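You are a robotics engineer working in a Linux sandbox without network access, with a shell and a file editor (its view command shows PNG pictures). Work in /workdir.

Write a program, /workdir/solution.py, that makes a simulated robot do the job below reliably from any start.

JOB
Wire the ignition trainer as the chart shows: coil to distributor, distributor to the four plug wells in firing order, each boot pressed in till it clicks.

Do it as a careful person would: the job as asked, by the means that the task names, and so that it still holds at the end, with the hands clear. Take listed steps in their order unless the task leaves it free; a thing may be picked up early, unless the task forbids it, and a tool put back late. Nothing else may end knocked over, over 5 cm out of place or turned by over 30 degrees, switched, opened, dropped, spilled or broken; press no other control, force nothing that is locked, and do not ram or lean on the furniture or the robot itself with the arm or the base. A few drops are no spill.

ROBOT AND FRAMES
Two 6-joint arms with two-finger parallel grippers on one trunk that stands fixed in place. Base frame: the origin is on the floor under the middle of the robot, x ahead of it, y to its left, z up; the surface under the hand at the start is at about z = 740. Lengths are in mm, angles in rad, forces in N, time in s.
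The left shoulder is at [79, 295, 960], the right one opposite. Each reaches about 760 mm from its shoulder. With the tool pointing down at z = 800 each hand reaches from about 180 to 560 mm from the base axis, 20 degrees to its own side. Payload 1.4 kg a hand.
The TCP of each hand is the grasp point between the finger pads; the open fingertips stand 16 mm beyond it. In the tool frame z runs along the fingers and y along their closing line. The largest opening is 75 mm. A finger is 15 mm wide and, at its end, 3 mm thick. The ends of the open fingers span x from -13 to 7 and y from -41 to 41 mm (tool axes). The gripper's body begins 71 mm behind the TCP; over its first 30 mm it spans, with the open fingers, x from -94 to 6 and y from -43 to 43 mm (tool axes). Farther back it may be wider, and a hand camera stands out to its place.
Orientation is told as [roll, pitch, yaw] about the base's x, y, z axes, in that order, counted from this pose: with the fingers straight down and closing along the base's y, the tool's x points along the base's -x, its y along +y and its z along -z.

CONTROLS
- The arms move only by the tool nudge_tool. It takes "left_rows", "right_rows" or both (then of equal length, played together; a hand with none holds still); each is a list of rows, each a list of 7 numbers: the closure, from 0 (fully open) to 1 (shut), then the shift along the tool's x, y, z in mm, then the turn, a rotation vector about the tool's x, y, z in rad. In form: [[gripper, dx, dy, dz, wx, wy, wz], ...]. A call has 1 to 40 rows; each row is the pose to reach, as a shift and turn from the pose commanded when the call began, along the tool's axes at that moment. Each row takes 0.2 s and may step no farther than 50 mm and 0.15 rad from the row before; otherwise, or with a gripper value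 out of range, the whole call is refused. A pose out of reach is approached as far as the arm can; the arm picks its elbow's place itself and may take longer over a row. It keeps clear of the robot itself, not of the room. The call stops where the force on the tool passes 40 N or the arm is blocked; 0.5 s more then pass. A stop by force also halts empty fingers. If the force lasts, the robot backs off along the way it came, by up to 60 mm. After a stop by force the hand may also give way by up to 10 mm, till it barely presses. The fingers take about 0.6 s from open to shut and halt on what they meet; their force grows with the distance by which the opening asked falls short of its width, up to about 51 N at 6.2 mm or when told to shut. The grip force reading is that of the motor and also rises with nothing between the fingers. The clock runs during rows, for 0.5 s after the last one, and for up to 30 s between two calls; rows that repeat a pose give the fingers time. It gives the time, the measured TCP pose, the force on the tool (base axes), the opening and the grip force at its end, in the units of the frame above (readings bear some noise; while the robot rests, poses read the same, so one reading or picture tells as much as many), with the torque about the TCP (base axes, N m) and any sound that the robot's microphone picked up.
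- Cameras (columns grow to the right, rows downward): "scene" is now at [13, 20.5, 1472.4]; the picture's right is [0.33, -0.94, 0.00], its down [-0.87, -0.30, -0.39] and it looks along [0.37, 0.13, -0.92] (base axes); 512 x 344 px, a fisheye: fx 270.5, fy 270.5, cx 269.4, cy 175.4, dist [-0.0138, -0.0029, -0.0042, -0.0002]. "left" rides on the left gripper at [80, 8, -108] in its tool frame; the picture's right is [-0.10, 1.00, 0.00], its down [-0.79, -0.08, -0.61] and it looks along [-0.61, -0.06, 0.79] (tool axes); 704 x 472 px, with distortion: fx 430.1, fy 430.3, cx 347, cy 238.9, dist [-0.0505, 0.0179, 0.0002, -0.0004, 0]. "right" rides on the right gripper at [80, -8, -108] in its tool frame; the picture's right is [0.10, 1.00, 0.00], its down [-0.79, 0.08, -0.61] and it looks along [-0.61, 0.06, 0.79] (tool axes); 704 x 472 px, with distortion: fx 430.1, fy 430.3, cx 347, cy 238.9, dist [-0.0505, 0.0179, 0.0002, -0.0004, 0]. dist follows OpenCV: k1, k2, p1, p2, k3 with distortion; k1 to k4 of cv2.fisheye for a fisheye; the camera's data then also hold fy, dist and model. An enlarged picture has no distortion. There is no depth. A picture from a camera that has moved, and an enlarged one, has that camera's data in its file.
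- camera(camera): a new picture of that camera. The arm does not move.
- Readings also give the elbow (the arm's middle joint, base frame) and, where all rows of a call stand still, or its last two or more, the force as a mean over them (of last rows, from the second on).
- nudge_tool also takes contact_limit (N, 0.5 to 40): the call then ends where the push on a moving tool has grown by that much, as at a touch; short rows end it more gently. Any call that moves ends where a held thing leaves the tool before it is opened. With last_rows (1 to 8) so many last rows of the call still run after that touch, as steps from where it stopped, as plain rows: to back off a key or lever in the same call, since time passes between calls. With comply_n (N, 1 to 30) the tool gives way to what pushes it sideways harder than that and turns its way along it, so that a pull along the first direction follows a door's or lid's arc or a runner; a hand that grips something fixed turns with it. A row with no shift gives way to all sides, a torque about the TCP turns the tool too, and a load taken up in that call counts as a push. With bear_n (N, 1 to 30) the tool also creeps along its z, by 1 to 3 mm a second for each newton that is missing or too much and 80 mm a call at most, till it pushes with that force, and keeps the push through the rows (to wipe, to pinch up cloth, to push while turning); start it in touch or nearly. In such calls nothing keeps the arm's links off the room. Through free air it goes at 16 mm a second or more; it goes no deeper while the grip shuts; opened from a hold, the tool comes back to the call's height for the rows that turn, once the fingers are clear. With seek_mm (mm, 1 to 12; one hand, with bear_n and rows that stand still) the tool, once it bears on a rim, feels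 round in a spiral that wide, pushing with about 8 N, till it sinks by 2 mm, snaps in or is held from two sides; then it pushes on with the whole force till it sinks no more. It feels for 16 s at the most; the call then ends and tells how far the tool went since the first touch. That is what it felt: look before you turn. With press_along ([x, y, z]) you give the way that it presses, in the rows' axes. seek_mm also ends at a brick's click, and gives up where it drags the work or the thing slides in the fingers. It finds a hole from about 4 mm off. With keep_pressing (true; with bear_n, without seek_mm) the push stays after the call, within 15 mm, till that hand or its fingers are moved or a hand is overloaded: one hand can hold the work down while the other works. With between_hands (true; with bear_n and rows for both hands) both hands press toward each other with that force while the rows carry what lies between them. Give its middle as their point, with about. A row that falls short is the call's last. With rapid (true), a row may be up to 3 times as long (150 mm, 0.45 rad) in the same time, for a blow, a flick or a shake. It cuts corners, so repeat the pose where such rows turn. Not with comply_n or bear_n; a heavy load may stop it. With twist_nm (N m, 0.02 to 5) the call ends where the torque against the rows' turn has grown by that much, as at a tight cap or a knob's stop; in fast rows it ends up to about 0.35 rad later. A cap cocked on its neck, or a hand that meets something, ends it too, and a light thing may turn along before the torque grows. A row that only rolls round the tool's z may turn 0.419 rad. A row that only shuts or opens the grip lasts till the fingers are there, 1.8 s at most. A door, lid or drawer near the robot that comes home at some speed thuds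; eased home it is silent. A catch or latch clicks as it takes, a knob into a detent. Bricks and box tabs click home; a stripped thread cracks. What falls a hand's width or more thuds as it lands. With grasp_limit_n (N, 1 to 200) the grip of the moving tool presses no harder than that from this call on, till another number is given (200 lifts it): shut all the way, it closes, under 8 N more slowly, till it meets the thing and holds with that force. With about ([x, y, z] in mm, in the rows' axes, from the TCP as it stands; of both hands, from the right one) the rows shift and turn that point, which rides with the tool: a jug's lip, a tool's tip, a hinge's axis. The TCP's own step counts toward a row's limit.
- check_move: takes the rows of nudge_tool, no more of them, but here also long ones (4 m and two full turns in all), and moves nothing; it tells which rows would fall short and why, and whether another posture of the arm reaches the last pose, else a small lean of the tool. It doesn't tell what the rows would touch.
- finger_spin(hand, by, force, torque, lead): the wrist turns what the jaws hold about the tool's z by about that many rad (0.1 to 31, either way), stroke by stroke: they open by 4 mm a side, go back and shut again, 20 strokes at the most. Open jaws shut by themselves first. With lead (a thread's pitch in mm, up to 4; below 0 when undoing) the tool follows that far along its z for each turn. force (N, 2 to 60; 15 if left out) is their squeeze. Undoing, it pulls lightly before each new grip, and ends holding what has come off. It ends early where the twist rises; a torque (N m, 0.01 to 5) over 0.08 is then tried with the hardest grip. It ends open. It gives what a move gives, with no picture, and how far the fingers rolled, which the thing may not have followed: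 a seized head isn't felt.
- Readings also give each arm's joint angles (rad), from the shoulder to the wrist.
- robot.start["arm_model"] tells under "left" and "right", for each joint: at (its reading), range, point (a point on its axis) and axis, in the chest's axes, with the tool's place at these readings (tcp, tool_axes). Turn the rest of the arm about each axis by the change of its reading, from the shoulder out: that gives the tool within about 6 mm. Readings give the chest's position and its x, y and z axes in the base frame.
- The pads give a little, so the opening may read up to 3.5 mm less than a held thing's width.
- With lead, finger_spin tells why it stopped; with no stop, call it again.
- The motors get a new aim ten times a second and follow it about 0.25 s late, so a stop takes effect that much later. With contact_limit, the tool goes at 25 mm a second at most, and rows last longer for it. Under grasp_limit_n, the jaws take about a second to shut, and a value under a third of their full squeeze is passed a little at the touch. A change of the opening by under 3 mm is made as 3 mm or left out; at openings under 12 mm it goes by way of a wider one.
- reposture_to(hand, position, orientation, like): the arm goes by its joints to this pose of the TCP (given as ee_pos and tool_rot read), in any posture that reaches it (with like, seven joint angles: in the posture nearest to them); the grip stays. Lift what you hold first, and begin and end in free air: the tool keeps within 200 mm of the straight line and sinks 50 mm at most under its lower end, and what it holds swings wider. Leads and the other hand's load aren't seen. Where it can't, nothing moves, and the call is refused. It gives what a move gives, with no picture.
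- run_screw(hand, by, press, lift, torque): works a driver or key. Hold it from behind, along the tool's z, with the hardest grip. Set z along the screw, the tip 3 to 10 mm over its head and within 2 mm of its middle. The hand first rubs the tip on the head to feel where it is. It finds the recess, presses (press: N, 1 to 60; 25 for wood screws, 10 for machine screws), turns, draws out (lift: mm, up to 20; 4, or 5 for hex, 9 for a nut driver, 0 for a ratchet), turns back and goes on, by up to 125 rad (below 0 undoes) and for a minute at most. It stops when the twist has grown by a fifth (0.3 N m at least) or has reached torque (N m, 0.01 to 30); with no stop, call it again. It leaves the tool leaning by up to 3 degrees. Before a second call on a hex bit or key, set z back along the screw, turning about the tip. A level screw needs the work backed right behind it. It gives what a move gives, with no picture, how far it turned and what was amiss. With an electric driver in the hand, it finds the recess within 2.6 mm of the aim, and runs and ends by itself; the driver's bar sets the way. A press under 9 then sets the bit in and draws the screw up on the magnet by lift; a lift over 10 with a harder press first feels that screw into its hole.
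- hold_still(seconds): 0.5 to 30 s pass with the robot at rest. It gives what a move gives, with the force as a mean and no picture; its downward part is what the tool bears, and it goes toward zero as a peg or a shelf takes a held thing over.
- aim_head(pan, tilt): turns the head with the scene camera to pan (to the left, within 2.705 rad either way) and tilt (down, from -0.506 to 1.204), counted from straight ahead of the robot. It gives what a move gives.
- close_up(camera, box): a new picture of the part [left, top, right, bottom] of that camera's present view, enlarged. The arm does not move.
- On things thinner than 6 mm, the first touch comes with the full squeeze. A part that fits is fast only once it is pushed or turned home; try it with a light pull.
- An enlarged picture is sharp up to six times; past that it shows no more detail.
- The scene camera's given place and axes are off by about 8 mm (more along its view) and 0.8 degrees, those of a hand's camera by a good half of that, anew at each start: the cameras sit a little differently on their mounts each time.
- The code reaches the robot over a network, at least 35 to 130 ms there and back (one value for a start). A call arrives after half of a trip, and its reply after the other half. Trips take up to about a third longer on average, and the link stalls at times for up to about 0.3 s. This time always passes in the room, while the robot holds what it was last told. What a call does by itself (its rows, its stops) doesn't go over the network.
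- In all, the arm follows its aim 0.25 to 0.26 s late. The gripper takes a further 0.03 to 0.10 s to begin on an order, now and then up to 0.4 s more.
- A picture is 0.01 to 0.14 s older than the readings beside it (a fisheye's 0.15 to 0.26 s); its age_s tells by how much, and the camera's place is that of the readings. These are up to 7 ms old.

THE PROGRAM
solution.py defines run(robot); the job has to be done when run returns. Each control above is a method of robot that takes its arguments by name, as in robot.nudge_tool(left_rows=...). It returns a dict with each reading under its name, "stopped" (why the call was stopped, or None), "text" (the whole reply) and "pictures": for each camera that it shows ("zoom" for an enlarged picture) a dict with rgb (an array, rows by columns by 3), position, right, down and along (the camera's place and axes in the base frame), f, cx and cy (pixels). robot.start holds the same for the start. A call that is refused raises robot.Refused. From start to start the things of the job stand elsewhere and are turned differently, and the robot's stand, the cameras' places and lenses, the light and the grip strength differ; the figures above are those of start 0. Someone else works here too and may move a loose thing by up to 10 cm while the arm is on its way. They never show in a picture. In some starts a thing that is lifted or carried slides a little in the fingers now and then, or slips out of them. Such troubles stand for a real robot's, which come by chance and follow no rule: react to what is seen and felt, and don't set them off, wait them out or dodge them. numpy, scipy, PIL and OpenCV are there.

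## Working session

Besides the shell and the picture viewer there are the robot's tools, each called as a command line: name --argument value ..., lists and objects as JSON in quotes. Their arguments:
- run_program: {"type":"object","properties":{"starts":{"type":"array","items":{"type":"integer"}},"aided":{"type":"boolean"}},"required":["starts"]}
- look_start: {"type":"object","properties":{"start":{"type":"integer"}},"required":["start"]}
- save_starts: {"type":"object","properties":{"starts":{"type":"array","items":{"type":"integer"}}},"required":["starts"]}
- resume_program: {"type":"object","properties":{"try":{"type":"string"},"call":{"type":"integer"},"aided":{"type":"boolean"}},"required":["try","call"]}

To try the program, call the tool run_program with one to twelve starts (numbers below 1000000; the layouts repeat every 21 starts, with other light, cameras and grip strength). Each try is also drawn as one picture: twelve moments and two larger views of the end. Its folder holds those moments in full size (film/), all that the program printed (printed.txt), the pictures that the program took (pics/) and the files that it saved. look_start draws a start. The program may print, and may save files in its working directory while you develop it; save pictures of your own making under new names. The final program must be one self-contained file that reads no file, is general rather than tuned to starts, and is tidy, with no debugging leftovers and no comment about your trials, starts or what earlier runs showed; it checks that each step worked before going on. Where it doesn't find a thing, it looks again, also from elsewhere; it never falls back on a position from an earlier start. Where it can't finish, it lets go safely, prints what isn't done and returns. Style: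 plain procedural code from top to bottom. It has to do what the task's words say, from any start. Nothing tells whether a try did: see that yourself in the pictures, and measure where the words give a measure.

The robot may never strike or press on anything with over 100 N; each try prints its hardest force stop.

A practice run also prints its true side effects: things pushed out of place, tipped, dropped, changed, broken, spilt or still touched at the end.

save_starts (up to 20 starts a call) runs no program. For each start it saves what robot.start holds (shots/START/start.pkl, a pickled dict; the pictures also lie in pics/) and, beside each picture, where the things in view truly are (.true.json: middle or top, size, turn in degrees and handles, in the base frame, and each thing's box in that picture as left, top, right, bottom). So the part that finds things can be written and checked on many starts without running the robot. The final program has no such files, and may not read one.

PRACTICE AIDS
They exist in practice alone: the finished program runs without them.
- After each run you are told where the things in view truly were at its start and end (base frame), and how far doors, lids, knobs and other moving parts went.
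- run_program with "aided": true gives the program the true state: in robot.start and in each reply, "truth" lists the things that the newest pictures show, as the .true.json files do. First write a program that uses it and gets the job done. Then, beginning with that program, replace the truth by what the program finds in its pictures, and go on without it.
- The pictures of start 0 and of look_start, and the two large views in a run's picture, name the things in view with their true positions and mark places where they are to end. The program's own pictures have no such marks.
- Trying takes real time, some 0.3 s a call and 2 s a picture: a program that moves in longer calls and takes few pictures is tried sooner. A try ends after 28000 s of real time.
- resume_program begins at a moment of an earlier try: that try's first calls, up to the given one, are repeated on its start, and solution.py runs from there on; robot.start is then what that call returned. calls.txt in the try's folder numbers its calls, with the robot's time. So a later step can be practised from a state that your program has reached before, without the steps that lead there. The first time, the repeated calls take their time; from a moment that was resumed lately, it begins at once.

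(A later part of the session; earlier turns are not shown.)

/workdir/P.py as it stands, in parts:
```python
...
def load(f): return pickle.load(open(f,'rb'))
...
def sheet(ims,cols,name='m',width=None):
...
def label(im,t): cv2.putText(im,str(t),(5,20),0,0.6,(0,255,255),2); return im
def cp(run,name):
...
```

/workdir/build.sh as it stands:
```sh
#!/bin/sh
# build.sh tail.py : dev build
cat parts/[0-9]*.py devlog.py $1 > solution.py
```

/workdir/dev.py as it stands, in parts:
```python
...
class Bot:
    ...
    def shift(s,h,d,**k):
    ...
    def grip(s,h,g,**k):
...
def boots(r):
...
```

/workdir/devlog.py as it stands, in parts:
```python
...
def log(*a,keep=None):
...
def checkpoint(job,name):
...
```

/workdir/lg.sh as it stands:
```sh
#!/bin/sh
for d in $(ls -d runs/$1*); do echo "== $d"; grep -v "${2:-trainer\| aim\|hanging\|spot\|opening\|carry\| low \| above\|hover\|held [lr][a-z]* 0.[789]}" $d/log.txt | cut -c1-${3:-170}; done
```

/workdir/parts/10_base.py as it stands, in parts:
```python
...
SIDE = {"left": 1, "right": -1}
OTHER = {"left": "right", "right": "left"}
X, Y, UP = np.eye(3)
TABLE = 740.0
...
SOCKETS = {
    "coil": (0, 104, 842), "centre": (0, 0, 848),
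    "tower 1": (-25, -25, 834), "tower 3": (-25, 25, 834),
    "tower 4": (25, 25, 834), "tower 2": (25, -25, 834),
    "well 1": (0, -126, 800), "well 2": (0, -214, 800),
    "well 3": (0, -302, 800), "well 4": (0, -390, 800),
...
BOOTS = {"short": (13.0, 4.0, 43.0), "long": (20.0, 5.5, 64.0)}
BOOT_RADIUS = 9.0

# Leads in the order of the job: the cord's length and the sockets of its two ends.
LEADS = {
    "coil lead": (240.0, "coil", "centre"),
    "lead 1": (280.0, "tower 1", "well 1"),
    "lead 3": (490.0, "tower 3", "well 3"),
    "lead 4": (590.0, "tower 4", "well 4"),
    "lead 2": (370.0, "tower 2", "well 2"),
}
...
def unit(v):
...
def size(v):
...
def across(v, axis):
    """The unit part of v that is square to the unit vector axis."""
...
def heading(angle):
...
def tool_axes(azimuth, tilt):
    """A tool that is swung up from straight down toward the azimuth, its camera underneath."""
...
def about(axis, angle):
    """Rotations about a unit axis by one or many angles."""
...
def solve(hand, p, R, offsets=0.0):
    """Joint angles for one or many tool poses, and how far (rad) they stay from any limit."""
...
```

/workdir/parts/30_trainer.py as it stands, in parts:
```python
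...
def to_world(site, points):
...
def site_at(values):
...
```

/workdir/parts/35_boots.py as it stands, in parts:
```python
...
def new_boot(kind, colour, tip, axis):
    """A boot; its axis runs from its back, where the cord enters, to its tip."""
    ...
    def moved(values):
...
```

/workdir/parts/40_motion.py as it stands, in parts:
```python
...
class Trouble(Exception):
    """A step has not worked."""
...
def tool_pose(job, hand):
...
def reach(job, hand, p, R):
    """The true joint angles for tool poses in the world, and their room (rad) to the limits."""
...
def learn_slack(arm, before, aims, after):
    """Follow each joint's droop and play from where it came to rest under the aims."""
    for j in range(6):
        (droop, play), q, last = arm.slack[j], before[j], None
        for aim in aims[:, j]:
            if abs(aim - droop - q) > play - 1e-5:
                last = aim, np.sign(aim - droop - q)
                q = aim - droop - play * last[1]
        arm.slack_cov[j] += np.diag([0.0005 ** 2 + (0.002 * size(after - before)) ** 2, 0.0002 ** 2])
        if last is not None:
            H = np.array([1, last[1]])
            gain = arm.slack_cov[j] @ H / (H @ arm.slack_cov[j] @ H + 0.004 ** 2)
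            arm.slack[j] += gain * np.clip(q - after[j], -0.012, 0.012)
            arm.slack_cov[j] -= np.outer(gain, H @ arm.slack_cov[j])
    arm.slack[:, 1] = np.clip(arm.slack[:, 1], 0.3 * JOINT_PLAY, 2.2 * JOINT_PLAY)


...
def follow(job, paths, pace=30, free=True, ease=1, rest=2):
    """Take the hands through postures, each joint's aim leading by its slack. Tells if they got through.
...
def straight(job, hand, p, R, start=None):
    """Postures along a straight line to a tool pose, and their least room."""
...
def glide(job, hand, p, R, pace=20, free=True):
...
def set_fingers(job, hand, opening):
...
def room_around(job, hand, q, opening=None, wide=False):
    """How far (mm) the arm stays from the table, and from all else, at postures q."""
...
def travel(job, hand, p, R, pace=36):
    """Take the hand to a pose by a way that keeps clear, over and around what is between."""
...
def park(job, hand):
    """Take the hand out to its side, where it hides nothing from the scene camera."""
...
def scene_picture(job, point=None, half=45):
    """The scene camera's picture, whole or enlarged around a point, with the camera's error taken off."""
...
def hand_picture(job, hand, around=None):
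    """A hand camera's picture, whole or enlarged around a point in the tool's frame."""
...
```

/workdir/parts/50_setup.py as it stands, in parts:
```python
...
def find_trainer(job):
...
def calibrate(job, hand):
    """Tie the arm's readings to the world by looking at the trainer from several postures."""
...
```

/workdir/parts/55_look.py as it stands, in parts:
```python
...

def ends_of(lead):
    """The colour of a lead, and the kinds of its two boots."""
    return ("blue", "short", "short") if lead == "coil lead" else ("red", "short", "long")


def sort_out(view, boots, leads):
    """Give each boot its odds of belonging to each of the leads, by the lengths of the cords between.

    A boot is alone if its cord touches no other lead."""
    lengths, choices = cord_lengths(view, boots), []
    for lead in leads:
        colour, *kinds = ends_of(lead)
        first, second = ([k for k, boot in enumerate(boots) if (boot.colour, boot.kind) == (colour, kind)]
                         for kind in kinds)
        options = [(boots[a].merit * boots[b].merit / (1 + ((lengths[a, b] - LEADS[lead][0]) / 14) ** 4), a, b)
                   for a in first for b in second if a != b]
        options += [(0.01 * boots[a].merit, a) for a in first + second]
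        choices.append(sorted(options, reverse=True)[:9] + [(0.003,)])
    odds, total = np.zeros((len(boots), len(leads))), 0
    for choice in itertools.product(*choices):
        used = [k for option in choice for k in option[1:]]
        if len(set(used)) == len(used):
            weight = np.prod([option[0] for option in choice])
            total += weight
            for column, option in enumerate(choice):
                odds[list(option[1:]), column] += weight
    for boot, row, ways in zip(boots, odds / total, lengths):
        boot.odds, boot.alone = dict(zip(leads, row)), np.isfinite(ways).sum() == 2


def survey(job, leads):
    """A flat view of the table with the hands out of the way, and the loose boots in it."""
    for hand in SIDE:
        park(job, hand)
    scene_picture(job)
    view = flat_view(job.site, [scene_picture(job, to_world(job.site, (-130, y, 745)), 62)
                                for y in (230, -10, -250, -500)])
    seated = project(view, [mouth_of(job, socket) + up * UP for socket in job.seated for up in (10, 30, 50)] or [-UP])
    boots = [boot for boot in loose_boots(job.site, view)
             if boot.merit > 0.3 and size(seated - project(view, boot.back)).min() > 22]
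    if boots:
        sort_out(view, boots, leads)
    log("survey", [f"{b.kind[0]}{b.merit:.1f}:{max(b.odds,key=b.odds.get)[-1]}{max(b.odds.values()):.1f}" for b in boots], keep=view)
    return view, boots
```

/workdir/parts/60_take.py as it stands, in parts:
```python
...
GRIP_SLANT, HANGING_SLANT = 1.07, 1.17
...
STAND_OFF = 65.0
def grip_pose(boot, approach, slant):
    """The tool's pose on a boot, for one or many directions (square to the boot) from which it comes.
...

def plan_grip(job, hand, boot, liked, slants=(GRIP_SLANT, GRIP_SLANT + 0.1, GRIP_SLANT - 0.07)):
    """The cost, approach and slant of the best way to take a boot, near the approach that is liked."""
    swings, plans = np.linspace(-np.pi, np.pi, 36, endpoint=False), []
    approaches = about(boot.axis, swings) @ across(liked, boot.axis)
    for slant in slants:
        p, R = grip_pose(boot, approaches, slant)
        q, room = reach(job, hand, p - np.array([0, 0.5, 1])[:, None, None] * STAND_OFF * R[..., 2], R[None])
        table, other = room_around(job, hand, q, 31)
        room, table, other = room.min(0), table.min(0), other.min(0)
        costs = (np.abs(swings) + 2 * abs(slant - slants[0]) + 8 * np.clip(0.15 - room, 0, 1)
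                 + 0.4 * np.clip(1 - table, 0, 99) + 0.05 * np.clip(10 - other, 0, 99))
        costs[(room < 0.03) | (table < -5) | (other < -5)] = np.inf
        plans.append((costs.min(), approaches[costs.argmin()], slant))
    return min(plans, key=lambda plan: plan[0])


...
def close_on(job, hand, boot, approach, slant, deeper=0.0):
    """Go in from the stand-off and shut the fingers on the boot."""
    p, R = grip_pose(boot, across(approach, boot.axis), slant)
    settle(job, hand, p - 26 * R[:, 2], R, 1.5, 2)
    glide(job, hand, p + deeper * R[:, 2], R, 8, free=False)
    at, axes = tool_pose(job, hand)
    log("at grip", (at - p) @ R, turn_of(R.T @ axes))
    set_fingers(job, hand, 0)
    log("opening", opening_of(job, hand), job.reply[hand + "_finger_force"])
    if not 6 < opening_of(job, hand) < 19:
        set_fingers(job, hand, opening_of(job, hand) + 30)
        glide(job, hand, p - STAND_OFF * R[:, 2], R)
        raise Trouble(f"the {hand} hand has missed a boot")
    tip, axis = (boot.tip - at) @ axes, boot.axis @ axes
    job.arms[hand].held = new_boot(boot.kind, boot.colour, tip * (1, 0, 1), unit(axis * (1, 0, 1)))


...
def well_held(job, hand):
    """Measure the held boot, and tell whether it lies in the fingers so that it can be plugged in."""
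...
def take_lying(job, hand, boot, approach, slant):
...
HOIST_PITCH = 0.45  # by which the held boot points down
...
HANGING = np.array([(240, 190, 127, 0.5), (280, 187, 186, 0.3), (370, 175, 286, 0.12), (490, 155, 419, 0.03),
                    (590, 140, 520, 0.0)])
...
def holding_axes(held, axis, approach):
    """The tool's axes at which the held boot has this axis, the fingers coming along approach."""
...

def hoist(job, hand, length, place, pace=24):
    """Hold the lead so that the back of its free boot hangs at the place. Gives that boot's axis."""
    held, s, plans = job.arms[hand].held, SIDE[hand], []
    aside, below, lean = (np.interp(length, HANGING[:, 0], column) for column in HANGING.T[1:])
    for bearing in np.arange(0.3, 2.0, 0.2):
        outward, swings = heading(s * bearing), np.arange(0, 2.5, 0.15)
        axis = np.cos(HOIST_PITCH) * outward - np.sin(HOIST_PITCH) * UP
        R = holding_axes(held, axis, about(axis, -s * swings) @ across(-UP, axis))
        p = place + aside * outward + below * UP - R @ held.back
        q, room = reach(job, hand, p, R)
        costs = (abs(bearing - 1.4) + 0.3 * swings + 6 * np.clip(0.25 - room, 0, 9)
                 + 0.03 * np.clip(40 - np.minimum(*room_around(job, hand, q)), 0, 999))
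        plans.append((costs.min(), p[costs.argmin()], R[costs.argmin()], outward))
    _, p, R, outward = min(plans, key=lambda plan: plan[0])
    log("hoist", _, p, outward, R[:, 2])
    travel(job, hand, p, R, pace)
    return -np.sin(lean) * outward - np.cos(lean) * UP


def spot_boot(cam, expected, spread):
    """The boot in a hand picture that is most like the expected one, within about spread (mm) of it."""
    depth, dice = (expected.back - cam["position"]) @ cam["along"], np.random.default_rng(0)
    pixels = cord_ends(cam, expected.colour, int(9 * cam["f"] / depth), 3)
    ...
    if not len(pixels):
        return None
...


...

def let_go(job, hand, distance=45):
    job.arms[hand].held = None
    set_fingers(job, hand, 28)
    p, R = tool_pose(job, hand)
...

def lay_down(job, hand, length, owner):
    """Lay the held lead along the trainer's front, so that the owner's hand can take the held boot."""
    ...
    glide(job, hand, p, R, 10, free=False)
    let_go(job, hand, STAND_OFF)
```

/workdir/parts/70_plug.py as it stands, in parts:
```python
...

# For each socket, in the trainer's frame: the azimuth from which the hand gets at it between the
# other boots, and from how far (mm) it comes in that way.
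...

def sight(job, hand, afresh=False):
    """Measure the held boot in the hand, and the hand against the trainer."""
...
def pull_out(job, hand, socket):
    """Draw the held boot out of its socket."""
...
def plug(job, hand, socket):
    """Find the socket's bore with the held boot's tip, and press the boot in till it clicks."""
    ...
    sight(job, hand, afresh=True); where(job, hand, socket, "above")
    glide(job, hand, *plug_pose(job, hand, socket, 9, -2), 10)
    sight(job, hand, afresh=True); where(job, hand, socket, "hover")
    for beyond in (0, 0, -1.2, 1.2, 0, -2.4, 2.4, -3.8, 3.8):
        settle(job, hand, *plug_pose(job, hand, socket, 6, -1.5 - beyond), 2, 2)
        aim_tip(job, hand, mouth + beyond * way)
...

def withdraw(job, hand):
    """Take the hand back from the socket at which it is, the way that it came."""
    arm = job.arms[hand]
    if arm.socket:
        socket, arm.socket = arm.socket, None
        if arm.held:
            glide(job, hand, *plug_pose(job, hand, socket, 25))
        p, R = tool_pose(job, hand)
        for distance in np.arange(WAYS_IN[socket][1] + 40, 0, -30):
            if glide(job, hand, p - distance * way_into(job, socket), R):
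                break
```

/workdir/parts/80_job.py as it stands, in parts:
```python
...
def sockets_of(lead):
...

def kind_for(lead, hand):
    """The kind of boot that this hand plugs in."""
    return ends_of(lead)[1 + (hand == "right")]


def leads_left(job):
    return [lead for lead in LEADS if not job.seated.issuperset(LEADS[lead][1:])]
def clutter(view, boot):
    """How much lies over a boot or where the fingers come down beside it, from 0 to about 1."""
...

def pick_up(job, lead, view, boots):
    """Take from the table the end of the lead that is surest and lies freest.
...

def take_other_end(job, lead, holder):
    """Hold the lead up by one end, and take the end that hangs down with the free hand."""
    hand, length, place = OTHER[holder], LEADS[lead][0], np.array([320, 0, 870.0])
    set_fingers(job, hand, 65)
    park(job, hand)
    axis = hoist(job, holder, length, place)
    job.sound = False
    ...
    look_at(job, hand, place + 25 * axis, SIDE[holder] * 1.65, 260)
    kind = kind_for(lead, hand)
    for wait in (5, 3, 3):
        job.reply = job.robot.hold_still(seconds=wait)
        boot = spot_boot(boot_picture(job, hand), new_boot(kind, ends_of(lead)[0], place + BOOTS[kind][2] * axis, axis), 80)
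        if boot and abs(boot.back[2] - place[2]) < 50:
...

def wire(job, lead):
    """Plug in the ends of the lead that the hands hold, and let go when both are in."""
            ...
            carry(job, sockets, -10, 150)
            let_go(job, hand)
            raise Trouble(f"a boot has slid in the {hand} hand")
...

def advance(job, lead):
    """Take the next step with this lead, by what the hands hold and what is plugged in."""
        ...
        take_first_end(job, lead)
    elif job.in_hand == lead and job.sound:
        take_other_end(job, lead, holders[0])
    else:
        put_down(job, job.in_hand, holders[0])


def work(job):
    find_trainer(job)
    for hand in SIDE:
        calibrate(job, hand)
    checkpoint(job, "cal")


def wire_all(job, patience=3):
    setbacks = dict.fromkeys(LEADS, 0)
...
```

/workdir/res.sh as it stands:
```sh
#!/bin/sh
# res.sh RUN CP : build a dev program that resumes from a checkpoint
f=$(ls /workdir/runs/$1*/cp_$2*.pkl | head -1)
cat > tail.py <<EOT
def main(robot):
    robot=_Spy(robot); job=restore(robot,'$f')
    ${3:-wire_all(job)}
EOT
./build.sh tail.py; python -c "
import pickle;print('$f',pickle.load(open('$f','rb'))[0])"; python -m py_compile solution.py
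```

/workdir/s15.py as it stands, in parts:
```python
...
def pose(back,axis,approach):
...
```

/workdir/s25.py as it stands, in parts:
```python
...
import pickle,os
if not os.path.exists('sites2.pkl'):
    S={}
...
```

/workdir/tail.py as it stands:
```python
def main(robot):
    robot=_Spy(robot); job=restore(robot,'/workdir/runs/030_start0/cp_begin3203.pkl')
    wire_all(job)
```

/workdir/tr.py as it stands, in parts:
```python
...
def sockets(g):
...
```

```bash
cd /workdir && cp -r parts parts_032 && python - <<'EOT'
def sub(p,a,b,n=1):
    s=open(p).read(); assert a in s,(p,a); open(p,'w').write(s.replace(a,b))
sub('parts/10_base.py','''# Leads in the order of the job: the cord's length and the sockets of its two ends.''','''# Leads in the order of the job: the cord's length, and the sockets for the left hand and the right.
# The last tower can only be got at from the right.''')
sub('parts/10_base.py','(370.0, "tower 2", "well 2")','(370.0, "well 2", "tower 2")')
sub('parts/55_look.py','''def ends_of(lead):
    """The colour of a lead, and the kinds of its two boots."""
    return ("blue", "short", "short") if lead == "coil lead" else ("red", "short", "long")
''','''def boot_for(socket):
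    """The kind and the colour of the boot that belongs in a socket."""
    return "long" if "well" in socket else "short", "blue" if socket in ("coil", "centre") else "red"
''')
sub('parts/55_look.py','''        colour, *kinds = ends_of(lead)
        first, second = ([k for k, boot in enumerate(boots) if (boot.colour, boot.kind) == (colour, kind)]
                         for kind in kinds)
''','''        first, second = ([k for k, boot in enumerate(boots) if (boot.kind, boot.colour) == boot_for(socket)]
                         for socket in LEADS[lead][1:])
''')
sub('parts/40_motion.py','''            H = np.array([1, last[1]])
            gain = arm.slack_cov[j] @ H / (H @ arm.slack_cov[j] @ H + 0.004 ** 2)
            arm.slack[j] += gain * np.clip(q - after[j], -0.012, 0.012)
''','''            H, surprise = np.array([1, last[1]]), np.clip(q - after[j], -0.025, 0.025)
            arm.slack_cov[j, 0, 0] += (0.5 * surprise) ** 2
            gain = arm.slack_cov[j] @ H / (H @ arm.slack_cov[j] @ H + 0.004 ** 2)
            arm.slack[j] += gain * surprise
''')
sub('parts/60_take.py','''def let_go(job, hand, distance=45):
    job.arms[hand].held = None
    set_fingers(job, hand, 28)''','''def let_go(job, hand, distance=STAND_OFF, opening=30):
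    job.arms[hand].held = None
    set_fingers(job, hand, opening)''')
sub('parts/60_take.py','let_go(job, hand, STAND_OFF)','let_go(job, hand)')
s=open('parts/70_plug.py').read()
a=s.index('# For each socket'); b=s.index('def sight(')
s=s[:a]+'''# For each socket, in the trainer's frame: the azimuth at which the hand fits between the other
# boots, and the place (x, y from the socket) from which it comes in.
WAYS_IN = {"coil": (-0.7, 0, 0), "centre": (0.8, 0, 0),
           "tower 1": (-0.45, -23, 11), "well 1": (0.9, -16, -20),
           "tower 3": (-0.5, -35, 19), "well 3": (0.7, -31, -26),
           "tower 4": (-0.72, -71, 63), "well 4": (0.5, -35, -19),
           "tower 2": (0.95, -100, -68), "well 2": (-0.5, -61, 34)}


def mouth_of(job, socket):
    return to_world(job.site, SOCKETS[socket])


def way_into(job, socket):
    return heading(WAYS_IN[socket][0] + job.site.yaw)


def entry_of(job, socket, near=0.0):
    """From the socket to the place from which it is come at, or to one at least so near to the robot."""
    x, y = WAYS_IN[socket][1:]
    return job.site.axes @ (min(x - near / 5, -near), y, 0)


def plug_pose(job, hand, socket, up, shift=0.0):
    """The tool's pose with the held boot upright and its tip so far above the socket, after a shift."""
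    held = job.arms[hand].held
    R = holding_axes(held, -UP, way_into(job, socket))
    return mouth_of(job, socket) + up * UP + shift - R @ held.tip, R


def carry(job, sockets, up, near):
    """Hold the boots upright before their sockets, so far up and at least so much nearer to the robot."""
    paths = {hand: [reach(job, hand, *plug_pose(job, hand, socket, up, entry_of(job, socket, near)))[0]]
             for hand, socket in sockets.items()}
    if not follow(job, paths, 20, ease=4):
        raise Trouble("the arms were stopped while carrying a lead")


'''+s[b:]
s=s.replace('plug_pose(job, hand, socket, 9, -2)','plug_pose(job, hand, socket, 9, 2 * way)').replace('plug_pose(job, hand, socket, 6, -1.5 - beyond)','plug_pose(job, hand, socket, 6, (1.5 + beyond) * way)')
s=s.replace('for beyond in (0, 0, -1.2, 1.2, 0, -2.4, 2.4, -3.8, 3.8):','for beyond in (0, 0, -1.2, 1.2, -2.4, 2.4):')
a=s.index('def withdraw(')
s=s[:a]+'''def withdraw(job, hand):
    """Take the hand back from the socket at which it is, the way that it came."""
    arm = job.arms[hand]
    socket, arm.socket = arm.socket, None
    if socket and arm.held:
        glide(job, hand, *plug_pose(job, hand, socket, 28))
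        glide(job, hand, *plug_pose(job, hand, socket, 28, entry_of(job, socket)))
    elif socket:
        (p, R), entry = tool_pose(job, hand), entry_of(job, socket, 30)
        for share in (0.33, 0.66, 1):
            done = glide(job, hand, p + share * entry, R, free=False)
            log("back", done, tool_pose(job, hand)[0] - p - share * entry, job.reply[hand + "_contact_force"], keep=(scene_picture(job, mouth_of(job, socket) + 60 * UP, 70), hand_picture(job, hand)) if socket in ("tower 4", "tower 2") else None)
'''
open('parts/70_plug.py','w').write(s)
s=open('parts/80_job.py').read()
s=s.replace('''    """The kind of boot that this hand plugs in."""
    return ends_of(lead)[1 + (hand == "right")]''','''    """The kind of boot that this hand plugs in."""
    return boot_for(sockets_of(lead)[hand])[0]''')
s=s.replace('''    kind = kind_for(lead, hand)
    for wait''','''    kind, colour = boot_for(sockets_of(lead)[hand])
    for wait''').replace('new_boot(kind, ends_of(lead)[0], place','new_boot(kind, colour, place').replace('let_go(job, hand, STAND_OFF)','let_go(job, hand)')
a=s.index('def wire(job'); b=s.index('def advance(')
s=s[:a]+'''def wire(job, lead, hand):
    """Plug in the end of the lead that this hand holds, and let go of it."""
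    socket = sockets_of(lead)[hand]
    holders = {hand: socket}
    if hand == "left":
        holders["right"] = "well 4" if socket == "well 2" else sockets_of(lead)["right"]
    carry(job, holders, 55, 110)
    for holder in holders:
        if not well_held(job, holder):
            carry(job, holders, -10, 150)
            let_go(job, holder)
            raise Trouble(f"a boot has slid in the {holder} hand")
    checkpoint(job, "front" + lead[-1] + hand[0])
    carry(job, {hand: socket}, 28, 0)
    log(keep=scene_picture(job, mouth_of(job, "well 1") + 60 * UP, 110))
    plug(job, hand, socket)
    log(keep=scene_picture(job, mouth_of(job, "well 1") + 60 * UP, 110))
    let_go(job, hand, 40, 23)
    withdraw(job, hand)
    park(job, hand)


def unplug(job, hand, socket):
    """Take a seated boot out again, to lift the lead whose other end has been lost."""
    (kind, colour), way = boot_for(socket), way_into(job, socket)
    boot = new_boot(kind, colour, mouth_of(job, socket) - BOOTS[kind][0] * UP, -UP)
    p, R = grip_pose(boot, way, HANGING_SLANT)
    set_fingers(job, hand, 26)
    travel(job, hand, p - 40 * R[:, 2] + entry_of(job, socket, 30), R)
    job.arms[hand].socket = socket
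    glide(job, hand, p - 40 * R[:, 2], R)
    close_on(job, hand, boot, way, HANGING_SLANT)
    pull_out(job, hand, socket)


'''+s[b:]
s=s.replace('''    for hand in SIDE:
        if not (hand in holders and sockets[hand] in job.seated):
            withdraw(job, hand)
    if all(hand in holders or sockets[hand] in job.seated for hand in SIDE):
        wire(job, lead)
    elif sockets["left"] in job.seated:
        unplug(job, "left", sockets["left"])
''','''    for hand in SIDE:
        withdraw(job, hand)
    if len(holders) == 2:
        wire(job, lead, "left")
    elif sockets["left"] in job.seated and holders == ["right"]:
        wire(job, lead, "right")
    elif sockets["left"] in job.seated:
        unplug(job, "left", sockets["left"])
''')
s=s.replace('''def work(job):
    find_trainer(job)
    for hand in SIDE:
        calibrate(job, hand)
''','''def work(job):
    for hand in SIDE:
        park(job, hand)
    find_trainer(job)
    for hand in SIDE:
        calibrate(job, hand)
        park(job, hand)
''').replace('patience=3','patience=0')
open('parts/80_job.py','w').write(s)
EOT
grep -n "ends_of" parts/*; ./res.sh 032 front4
```

```text
/workdir/runs/032_start0/cp_front4.pkl 325
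```

resume_program --try "032_start0" --call 325

```text
start 0: the program ran to its end; ended at 754 s after 100 calls; force stops 0; side effects: ig four lead is still touched; picture: runs/033_start0/film.png
truly, at the start (base frame, mm): blue coil lead middle [303.0, 210.0, 745.0]; short boot middle [275.0, 355.0, 749.0], turned 11.0 degrees; short boot middle [331.0, 65.0, 749.0], turned -170.0 degrees; shortest red lead middle [343.0, -200.0, 745.0]; short boot middle [338.0, -33.0, 749.0], turned 3.0 degrees; long boot middle [350.0, -378.0, 749.0], turned -178.0 degrees; short red lead middle [272.0, 0.0, 747.0]; short boot middle [202.0, 198.0, 749.0], turned 13.0 degrees; long boot middle [298.0, -220.0, 749.0], turned -180.0 degrees; long red lead middle [251.0, -10.0, 744.0]; short boot middle [246.0, 262.0, 749.0], turned 2.0 degrees; long boot middle [255.0, -293.0, 749.0], turned -179.0 degrees; longest red lead middle [216.0, 82.0, 744.0]; short boot middle [220.0, 404.0, 749.0], turned 144.0 degrees; long boot middle [212.0, -251.0, 749.0], turned -1.0 degrees; wiring chart middle [676.0, 24.0, 873.0], turned -102.0 degrees
truly, at the end (base frame, mm): blue coil lead middle [455.0, 229.0, 934.0]; short boot middle [445.0, 277.0, 851.0], turned -27.0 degrees; short boot middle [446.0, 173.0, 857.0], turned -128.0 degrees; shortest red lead middle [435.0, 95.0, 924.0]; short boot middle [420.0, 148.0, 843.0], turned -39.0 degrees; long boot middle [445.0, 47.0, 812.0], turned -126.0 degrees; short red lead middle [393.0, 25.0, 786.0]; short boot middle [303.0, -143.0, 750.0], turned 138.0 degrees; long boot middle [368.0, 225.0, 753.0], turned 21.0 degrees; long red lead middle [448.0, 39.0, 955.0]; short boot middle [420.0, 197.0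, 843.0], turned 62.0 degrees; long boot middle [445.0, -129.0, 817.0], turned -140.0 degrees; longest red lead middle [456.0, -1.0, 964.0]; short boot middle [470.0, 198.0, 843.0], turned 89.0 degrees; long boot middle [445.0, -217.0, 812.0], turned -152.0 degrees; thermostat carton middle [275.0, 685.0, 754.0], turned -84.0 degrees
EXCEPTION
```

```bash
cd /workdir; ./lg.sh 033 "trainer\|hanging\|spot\|opening\|carry\|held [lr][a-z]* 0.[789]\|final" 150 | head -90
```

```text
== runs/033_start0
 325 STEP lead 4 ['left', 'right'] 599.8 
 328 grip left 8.37 3.59 
 330 grip right 9.49 -0.43 
 330 CHECKPOINT front4l 
 332 [k2]
 335   tower 4 above [-0.01  0.18 18.95] tilt [ 1.53 -0.63] 607.0 
 338   tower 4 hover [ 4.01  1.24 12.25] tilt [0.35 0.15] 609.1 
 341 aim [2.5  0.49] 
 342   tower 4 low [1.48 1.38 5.49] tilt [-0.23  0.07] 613.8 
 342 aim [0.6] 
 344   tower 4 down [ 0.17 -0.06 -2.12] tilt [-1.01 -0.72] 615.8 
 345   ! nudge_tool None ['heard: snap'] 
 345   tower 4 F20 [ -0.51   1.15 -12.79] tilt [-0.02  0.1 ] 621.3 
 346 [k9]
 351 back True [2.25 0.79 3.19] [-0.5, -0.7, -1.8] [k10]
 354 back True [2.68 1.09 3.99] [1.2, 1.0, 1.5] [k11]
 357 back True [2.02 0.07 3.78] [-0.5, 0.0, -1.9] [k12]
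 358 STEP lead 4 ['right'] 635.6 
 361 grip right 9.21 -0.32 
 361 CHECKPOINT front4r 
 363 [k14]
 366   well 4 above [ 0.11 -0.6  21.93] tilt [ 0.12 -0.13] 642.5 
 369   well 4 hover [-0.25 -0.08  6.98] tilt [-0.07  0.15] 644.6 
 375 aim [6.62 0.81 1.7  2.02 1.08 2.12] 
 376   well 4 low [ 2.71 -1.96  9.87] tilt [ 0.31 -0.22] 653.7 
 378 aim [2.04 1.33 0.45] 
 379 held right 1.0 [33.31  0.2  28.78] 59.8 0.0 0.0 16.7 
 379   well 4 low [ 3.62 -2.29 10.88] tilt [ 0.59 -0.29] 656.6 
 380 aim [0.88 0.15] 
 382   well 4 down [-1.36 -0.59 -5.04] tilt [-1.5   0.64] 660.4 
 383   ! nudge_tool None ['heard: snap'] 
 383   well 4 F20 [ -1.32  -0.76 -20.28] tilt [-0.49  0.14] 665.8 
 384 [k22]
 387 back True [ 1.73 -0.05  1.99] [-0.3, 0.4, -1.2] 
 388 back True [2.88 0.3  2.68] [-1.4, 0.6, 0.4] 
 389 back True [2.57 0.01 3.29] [-2.2, -0.2, 1.1] 
 390 STEP lead 2 [] 678.8 
 390 CHECKPOINT begin2390 
 395 survey ['l1.0:21.0', 's0.9:21.0'] [k23]
 395 option right long [ 324.56 -280.24  749.  ] 8.39 0.99 0.95 0.15 
 395 option left short [323.94 208.22 749.  ] 8.34 0.99 0.9 0.1 
 398 lying left 0.96 [-1.1   0.55 -1.84] [-0.01  1.    0.01] [-0.01  1.    0.  ] [k24]
 401 at grip [ 0.38 -0.88 -1.34] [ 0. -0. -0.] 
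 403 STEP lead 2 ['left'] 699.4 
 403 lay 1.69 [ 316.18 -106.05  764.34] [ 0.  0. -1.] 238.0 
 403 hoist 0.46 [ 364.91  422.37 1123.55] [0.27 0.96 0.  ] [ 0.86 -0.4  -0.33] 
 410 STEP lead 2 [] 725.4 
 410 CHECKPOINT begin2410 
 416 survey ['l0.7:20.9', 's0.9:20.9', 'l0.4:20.0'] [k25]
 416 option left short [ 286.9  -142.39  749.  ] 9.82 0.93 0.88 0.15 
 416 option right short [ 286.9  -142.39  749.  ] 2.82 0.93 0.88 0.15 
 419 lying right 0.86 [-1.27  0.06  0.04] [-0.71 -0.7  -0.01] [-0.79 -0.62 -0.  ] [k26]
 421 at grip [ -1.24  -1.08 -21.51] [ 0.01 -0.03  0.01] 
 425 TROUBLE the right hand has missed a boot [k27]
 425 try: main(robot)
         ~~~~^^^^^^^
  File "solution.py", line 1750, in main
    wire_all(job)
    ~~~~~~~~^^^^^
  File "solution.py", line 1697, in wire_all
    advance(job, lead)
    ~~~~~~~^^^^^^^^^^^
  File "solution.py", line 1675, in advance
    take_first_end(job, lead)
    ~~~~~~~~~~~~~~^^^^^^^^^^^
  File "solution.py", line 1597, in take_first_end
    hand, usable = pick_up(job, lead, view, boots)
                   ~~~~~~~^^^^^^^^^^^^^^^^^^^^^^^^
  File "solution.py", line 1576, in pick_up
    take_lying(job, hand, boot, *grip)
    ~~~~~~~~~~^^^^^^^^^^^^^^^^^^^^^^^^
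  File "solution.py", line 1234, in take_lying
    close_on(job, hand, seen, approach, slant, deeper=4)
    ~~~~~~~~^^^^^^^^^^^^^^^^^^^^^^^^^^^^^^^^^^^^^^^^^^^^
  File "solution.py", line 1190, in close_on
    raise Trouble(f"the {hand} hand has missed a boot")
<run_path>.Trouble: the right hand has missed a boot
 
```

```bash
cd /workdir && python - <<'EOT'
from P import *
run='runs/033_start0'
ims=[]
for k in (9,22,26,27):
    o=load(f'{run}/k{k}.pkl'); c=o if isinstance(o,dict) else o[0]; im=c['rgb'][...,::-1].copy()
    if k in(9,22): im=im[int(im.shape[0]*.28):int(im.shape[0]*.85)]
    ims.append(label(cv2.resize(im,(704,int(704*im.shape[0]/im.shape[1]))),str(k)))
sheet(ims,2)
EOT
```

```text
(no output)
```

View /workdir/v/m.png

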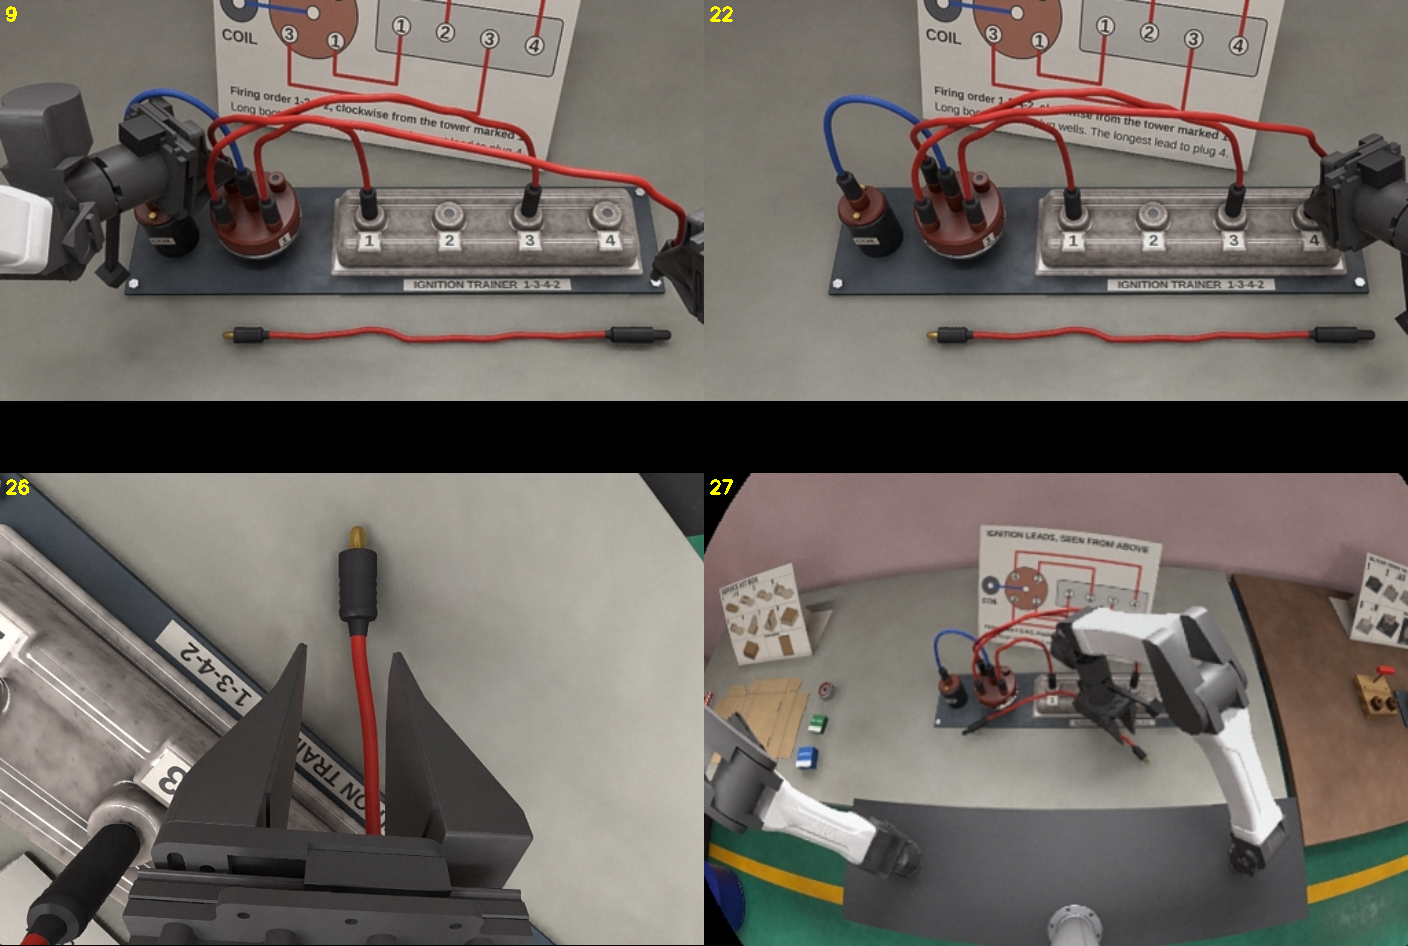

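```bash
cd /workdir && python - <<'EOT'
def sub(p,a,b,n=1):
    s=open(p).read(); assert a in s,(p,a); open(p,'w').write(s.replace(a,b))
s=open('parts/60_take.py').read()
a=s.index('def hoist('); b=s.index('def spot_boot(')
s=s[:a]+'''def hoist(job, hand, length, place, side):
    """Hold the lead so that the back of its free boot hangs at the place, the hand to this side of it.

    Gives that boot's axis."""
    held, swings, plans = job.arms[hand].held, np.arange(-2.4, 2.5, 0.15), []
    aside, below, lean = (np.interp(length, HANGING[:, 0], column) for column in HANGING.T[1:])
    for bearing in np.arange(0.3, 2.0, 0.2):
        outward = heading(side * bearing)
        axis = np.cos(HOIST_PITCH) * outward - np.sin(HOIST_PITCH) * UP
        R = holding_axes(held, axis, about(axis, swings) @ across(-UP, axis))
        p = place + aside * outward + below * UP - R @ held.back
        q, room = reach(job, hand, p, R)
        costs = (abs(bearing - 1.5) + 0.3 * np.abs(swings) + 6 * np.clip(0.25 - room, 0, 9)
                 + 0.03 * np.clip(40 - np.minimum(*room_around(job, hand, q, wide=True)), 0, 999))
        plans.append((costs.min(), p[costs.argmin()], R[costs.argmin()], outward))
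    _, p, R, outward = min(plans, key=lambda plan: plan[0])
    log("hoist", _, p, outward, R[:, 2], reach(job, hand, p, R)[1])
    travel(job, hand, p, R, 24)
    return -np.sin(lean) * outward - np.cos(lean) * UP


'''+s[b:]
a=s.index('def lay_down(')
s=s[:a]+'''def plan_laying(job, hand, held, length, owner):
    """The cost and the tool's pose of the best way to lay a held boot down for the owner's hand,
    with its lead stretched out along the trainer's front."""
    lane, s, plans = job.site.origin[0] - np.interp(length, (370, 590), (135, 200)), SIDE[owner], []
    ys = np.arange(length / 2 + 30, -100, -20)
    for bend, swing in itertools.product(np.arange(0, 1.7, 0.2), (0, -0.25, 0.25, -0.5, 0.5)):
        axis = heading(s * (np.pi / 2 + bend))
        backs = np.c_[0 * ys + lane - 50 * bend, s * ys, 0 * ys + TABLE + BOOT_RADIUS + 5]
        boots = new_boot(held.kind, held.colour, backs + BOOTS[held.kind][2] * axis, axis)
        R = holding_axes(held, axis, about(axis, swing) @ -UP)
        p, (grips, grip_axes) = boots.tip - R @ held.tip, grip_pose(boots, -UP, GRIP_SLANT)
        q, room = reach(job, hand, p, R[None])
        room = np.minimum(room, reach(job, owner, grips, grip_axes[None])[1])
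        table, other = room_around(job, hand, q, 30)
        costs = (5 * bend + 2 * abs(swing) + (ys[0] - ys) / 200 + 30 * np.clip(0.2 - room, 0, 9)
                 + 0.2 * np.clip(15 - other, 0, 99) + 0.4 * np.clip(-table, 0, 99))
        plans.append((costs.min(), p[costs.argmin()], R))
    return min(plans, key=lambda plan: plan[0])


def lay_down(job, hand, length, owner):
    held, s = job.arms[hand].held, SIDE[owner]
    _, p, R = plan_laying(job, hand, held, length, owner)
    x, y, _ = p + R @ held.back
    log("lay", x, y, R @ held.axis, R[:, 2])
    hoist(job, hand, length, np.array([x, s * max(s * y - length - 20, -330), 840]), s)
    if not glide(job, hand, p + 25 * UP, R, 16):
        travel(job, hand, p + 25 * UP, R, 16)
    glide(job, hand, p, R, 10, free=False)
    let_go(job, hand)
'''
s=s.replace('''def plan_grip(job, hand, boot, liked, slants=(GRIP_SLANT, GRIP_SLANT + 0.1, GRIP_SLANT - 0.07)):''','''def plan_grip(job, hand, boot, liked, slants):''')
s=s.replace('''        room, table, other = room.min(0), table.min(0), other.min(0)
''','''        cords = room_around(job, hand, q, 31, wide=True)[1].min(0)
        room, table, other = room.min(0), table.min(0), other.min(0)
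''').replace('''0.05 * np.clip(10 - other, 0, 99))''','''0.1 * np.clip(15 - other, 0, 99)
                 + 0.05 * np.clip(5 - cords, 0, 99))''').replace('(other < -5)','(other < 0)')
s=s.replace('''    tip, axis = (boot.tip - at) @ axes, boot.axis @ axes
    job.arms[hand].held = new_boot(boot.kind, boot.colour, tip * (1, 0, 1), unit(axis * (1, 0, 1)))
''','''    job.arms[hand].held = in_fingers(boot, at, axes)
''').replace('''def plan_grip(''','''def in_fingers(boot, p, R):
    """The boot in the frame of a tool that shuts on it at this pose."""
    return new_boot(boot.kind, boot.colour, (boot.tip - p) @ R * (1, 0, 1), unit(boot.axis @ R * (1, 0, 1)))


def plan_grip(''')
open('parts/60_take.py','w').write(s)
s=open('parts/80_job.py').read()
a=s.index('def pick_up('); b=s.index('def take_other_end(')
s=s[:a]+'''def owner_of(lead, boot, hand):
    """The hand that is to plug in a boot of this lead; this hand, if either will do."""
    return hand if boot.kind == boot_for(sockets_of(lead)[hand])[0] else OTHER[hand]


def pick_up(job, lead, view, boots, to_wire):
    """Take from the table the end of the lead that is surest and lies freest, to wire it or to move it.

    Where no grip will do for wiring, it is taken so that it can be laid down for a better one."""
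    options, fit_slants = [], (GRIP_SLANT, GRIP_SLANT + 0.1, GRIP_SLANT - 0.07)
    for boot, hand, slants in itertools.product([boot for boot in boots if boot.odds[lead] > 0.05], SIDE,
                                                (fit_slants, (np.pi / 2,), (-np.pi / 2, -1.3, -1.1))):
        cost, *grip = plan_grip(job, hand, boot, -UP, slants)
        if np.isfinite(cost):
            owner = owner_of(lead, boot, hand)
            sound = to_wire and owner == hand and slants is fit_slants
            if not sound:
                cost += 7 + plan_laying(job, hand, in_fingers(boot, *grip_pose(boot, *grip)), LEADS[lead][0], owner)[0]
            cost += (6 * clutter(view, boot) - 4 * np.log(boot.odds[lead] * boot.merit)
                     + 3 * sum(size(place - boot.tip) < 12 for place in job.tried))
            log("option", hand, boot.kind, boot.tip, grip[1], cost, boot.odds[lead], boot.merit, clutter(view, boot))
            options.append((cost, hand, boot, grip, sound))
    if not options:
        raise Trouble(f"no end of {lead} was found within reach")
    _, hand, boot, grip, job.sound = min(options, key=lambda option: option[0])
    job.in_hand = lead
    job.tried.append(boot.tip)
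    take_lying(job, hand, boot, *grip)


def put_down(job, hand):
    park(job, OTHER[hand])
    lay_down(job, hand, LEADS[job.in_hand][0], owner_of(job.in_hand, job.arms[hand].held, hand))
    job.moved.add(job.in_hand)


def take_first_end(job, lead):
    """Pick the lead up, unless a shorter one, which may lie on it, has to be laid aside first."""
    view, boots = survey(job, leads_left(job))
    covers = [other for other in leads_left(job) if LEADS[other][0] < LEADS[lead][0] and other not in job.moved
              and not any(boot.alone and boot.odds[other] > 0.7 for boot in boots)]
    pick_up(job, covers[0] if covers else lead, view, boots, to_wire=not covers)


'''+s[b:]
s=s.replace('''def kind_for(lead, hand):
    """The kind of boot that this hand plugs in."""
    return boot_for(sockets_of(lead)[hand])[0]


''','')
s=s.replace("put_down(job, job.in_hand, holders[0])","put_down(job, holders[0])").replace("hoist(job, holder, length, place)","hoist(job, holder, length, place, SIDE[holder])")
s=s.replace('''    hand, length, place = OTHER[holder], LEADS[lead][0], np.array([320, 0, 870.0])
''','''    hand, length, place = OTHER[holder], LEADS[lead][0], np.array([0.5 * job.site.origin[0] + 85, 0, 870])
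''').replace("elif job.in_hand == lead and job.sound:","elif job.sound:")
open('parts/80_job.py','w').write(s)
EOT
grep -n "kind_for" parts/*
cat > s26.py <<'EOT'
from P import *
import P,time
S=load('sites2.pkl')
job=cp('033','begin2390')
# fake: parked arms
P.posture=lambda job,hand: solve(hand,np.array([170,SIDE[hand]*580,990.]),tool_axes(SIDE[hand]*1.0,.15))[0]
P.opening_of=lambda job,hand: 30
P.clutter=lambda v,b:0
def take(job,hand,boot,a,s):
    job.arms[hand].held=in_fingers(boot,*grip_pose(boot,a,s)); print('  take',hand,boot.kind,round(s,2),a.round(2)); job.h=hand
P.take_lying=take; P.travel=lambda *a,**k:None; P.glide=lambda *a,**k:True; P.park=lambda *a:None
def lg(*a,keep=None):
    if a[0]!='option': print('  ',*[round(float(v),2) if isinstance(v,(float,np.floating)) else v for v in a])
P.log=lg
P.let_go=lambda job,hand: setattr(job.arms[hand],'held',None)
for a in job.arms.values(): a.errors=a.errors*0
for k in (0,1,2,7,8):
    job.site=site_at(S[k]); job.tried=[]; print(k,S[k])
    for off in (((-247,45,.2),(-150,-426,0)),):
        boots=[new_boot(kind,'red',to_world(job.site,(o[0],o[1],749)),heading(s*np.pi/2+o[2])) for kind,o,s in zip(('short','long'),off,(1,-1))]
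        for b in boots: b.odds={'lead 2':1}; b.merit=1
        t=time.time(); pick_up(job,'lead 2',None,boots,True); put_down(job,job.h); print('  ',round(time.time()-t,2),'s')
EOT
python s26.py
```

```text
0 [449.68 174.3    0.  ]
  take right long -1.57 [ 0.  0. -1.]
   lay 314.68 55.0 [0. 1. 0.] [ 0.  0. -1.]
   hoist 0.32 [ 321.01 -130.49 1119.16] [0.07 1.   0.  ] [ 0.85 -0.28 -0.45] 0.37
   1.8 s
1 [487.74 241.11   0.01]
  take left long -1.3 [ 0.  0. -1.]
   lay 352.74 215.0 [ 0.  1. -0.] [ 0.    0.27 -0.96]
   hoist 0.83 [ 471.25  -16.15 1121.89] [0.62 0.78 0.  ] [ 0.47 -0.46 -0.75] 0.28
   1.81 s
2 [443.79  67.47   0.  ]
  take right long -1.57 [ 0.  0. -1.]
   lay 308.79 55.0 [0. 1. 0.] [ 0.  0. -1.]
   hoist 0.32 [ 315.11 -130.49 1119.16] [0.07 1.   0.  ] [ 0.85 -0.28 -0.45] 0.34
   1.52 s
7 [503.46  21.05   0.  ]
  take right short -1.57 [ 0.  0. -1.]
   lay 368.46 -215.0 [ 0. -1.  0.] [ 0. -0. -1.]
   hoist 0.67 [ 450.09    3.42 1127.03] [ 0.45 -0.89  0.  ] [ 0.34  0.58 -0.74] 0.23
   1.32 s
8 [541.79 115.14   0.  ]
  take right short -1.3 [ 0.  0. -1.]
   lay 406.79 -215.0 [ 0. -1. -0.] [ 0.   -0.27 -0.96]
   hoist 0.54 [ 411.36   -8.82 1119.62] [ 0.07 -1.    0.  ] [ 0.96 -0.27  0.08] 0.25
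   1.13 s
```

```bash
cd /workdir && python - <<'EOT'
def sub(p,a,b,n=1):
    s=open(p).read(); assert a in s,(p,a); open(p,'w').write(s.replace(a,b))
sub('parts/60_take.py','''    if not glide(job, hand, p + 25 * UP, R, 16):
        travel(job, hand, p + 25 * UP, R, 16)
''','''    path, room = straight(job, hand, p + 25 * UP, R)
    if room < 0 or room_around(job, hand, path, wide=True)[1].min() < 0 or not follow(job, {hand: path}, 16):
        travel(job, hand, p + 25 * UP, R, 16)
''')
sub('parts/60_take.py','costs = (abs(bearing - 1.5) +','costs = (2 * abs(bearing - 1.45) +')
EOT
python s26.py | grep hoist; ./res.sh 033 begin2390
```

```text
   hoist 0.42 [ 321.01 -130.49 1119.16] [0.07 1.   0.  ] [ 0.85 -0.28 -0.45] 0.37
/workdir/runs/033_start0/cp_begin2390.pkl 390
Traceback (most recent call last):
  File "/workdir/s26.py", line 22, in <module>
    t=time.time(); pick_up(job,'lead 2',None,boots,True); put_down(job,job.h); print('  ',round(time.time()-t,2),'s')
                                                          ~~~~~~~~^^^^^^^^^^^
  File "/workdir/parts/80_job.py", line 57, in put_down
    lay_down(job, hand, LEADS[job.in_hand][0], owner_of(job.in_hand, job.arms[hand].held, hand))
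    ~~~~~~~~^^^^^^^^^^^^^^^^^^^^^^^^^^^^^^^^^^^^^^^^^^^^^^^^^^^^^^^^^^^^^^^^^^^^^^^^^^^^^^^^^^^^
  File "/workdir/parts/60_take.py", line 244, in lay_down
    if room < 0 or room_around(job, hand, path, wide=True)[1].min() < 0 or not follow(job, {hand: path}, 16):
                                                                               ~~~~~~^^^^^^^^^^^^^^^^^^^^^^^
  File "/workdir/parts/40_motion.py", line 126, in follow
    done = send(job, aims)
  File "/workdir/parts/40_motion.py", line 58, in send
    job.reply = job.robot.nudge_tool(**rows, **options)
                ^^^^^^^^^
AttributeError: 'types.SimpleNamespace' object has no attribute 'robot'
```

resume_program --try "033_start0" --call 390

```text
start 0: the program ran to its end; ended at 1031 s after 221 calls; force stops 0; side effects: ig two a is still touched; ig one lead is still touched; ig two lead is still touched; ig three lead is still touched; picture: runs/034_start0/film.png
truly, at the start (base frame, mm): blue coil lead middle [303.0, 210.0, 745.0]; short boot middle [275.0, 355.0, 749.0], turned 11.0 degrees; short boot middle [331.0, 65.0, 749.0], turned -170.0 degrees; shortest red lead middle [343.0, -200.0, 745.0]; short boot middle [338.0, -33.0, 749.0], turned 3.0 degrees; long boot middle [350.0, -378.0, 749.0], turned -178.0 degrees; short red lead middle [272.0, 0.0, 747.0]; short boot middle [202.0, 198.0, 749.0], turned 13.0 degrees; long boot middle [298.0, -220.0, 749.0], turned -180.0 degrees; long red lead middle [251.0, -10.0, 744.0]; short boot middle [246.0, 262.0, 749.0], turned 2.0 degrees; long boot middle [255.0, -293.0, 749.0], turned -179.0 degrees; longest red lead middle [216.0, 82.0, 744.0]; short boot middle [220.0, 404.0, 749.0], turned 144.0 degrees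; long boot middle [212.0, -251.0, 749.0], turned -1.0 degrees; wiring chart middle [676.0, 24.0, 873.0], turned -102.0 degrees
truly, at the end (base frame, mm): blue coil lead middle [455.0, 230.0, 934.0]; short boot middle [445.0, 277.0, 851.0], turned -27.0 degrees; short boot middle [446.0, 173.0, 857.0], turned -131.0 degrees; shortest red lead middle [458.0, 109.0, 917.0]; short boot middle [420.0, 149.0, 843.0], turned -32.0 degrees; long boot middle [446.0, 47.0, 812.0], turned -125.0 degrees; short red lead middle [454.0, 96.0, 882.0]; short boot middle [456.0, 139.0, 852.0], turned 69.0 degrees; long boot middle [445.0, -40.0, 813.0], turned -149.0 degrees; long red lead middle [438.0, 39.0, 957.0]; short boot middle [420.0, 197.0, 843.0], turned 61.0 degrees; long boot middle [445.0, -128.0, 817.0], turned -140.0 degrees; longest red lead middle [439.0, 0.0, 962.0]; short boot middle [469.0, 198.0, 843.0], turned 88.0 degrees; long boot middle [445.0, -217.0, 812.0], turned -152.0 degrees; wiring chart middle [676.0, 24.0, 873.0], turned -102.0 degrees
EXCEPTION
```

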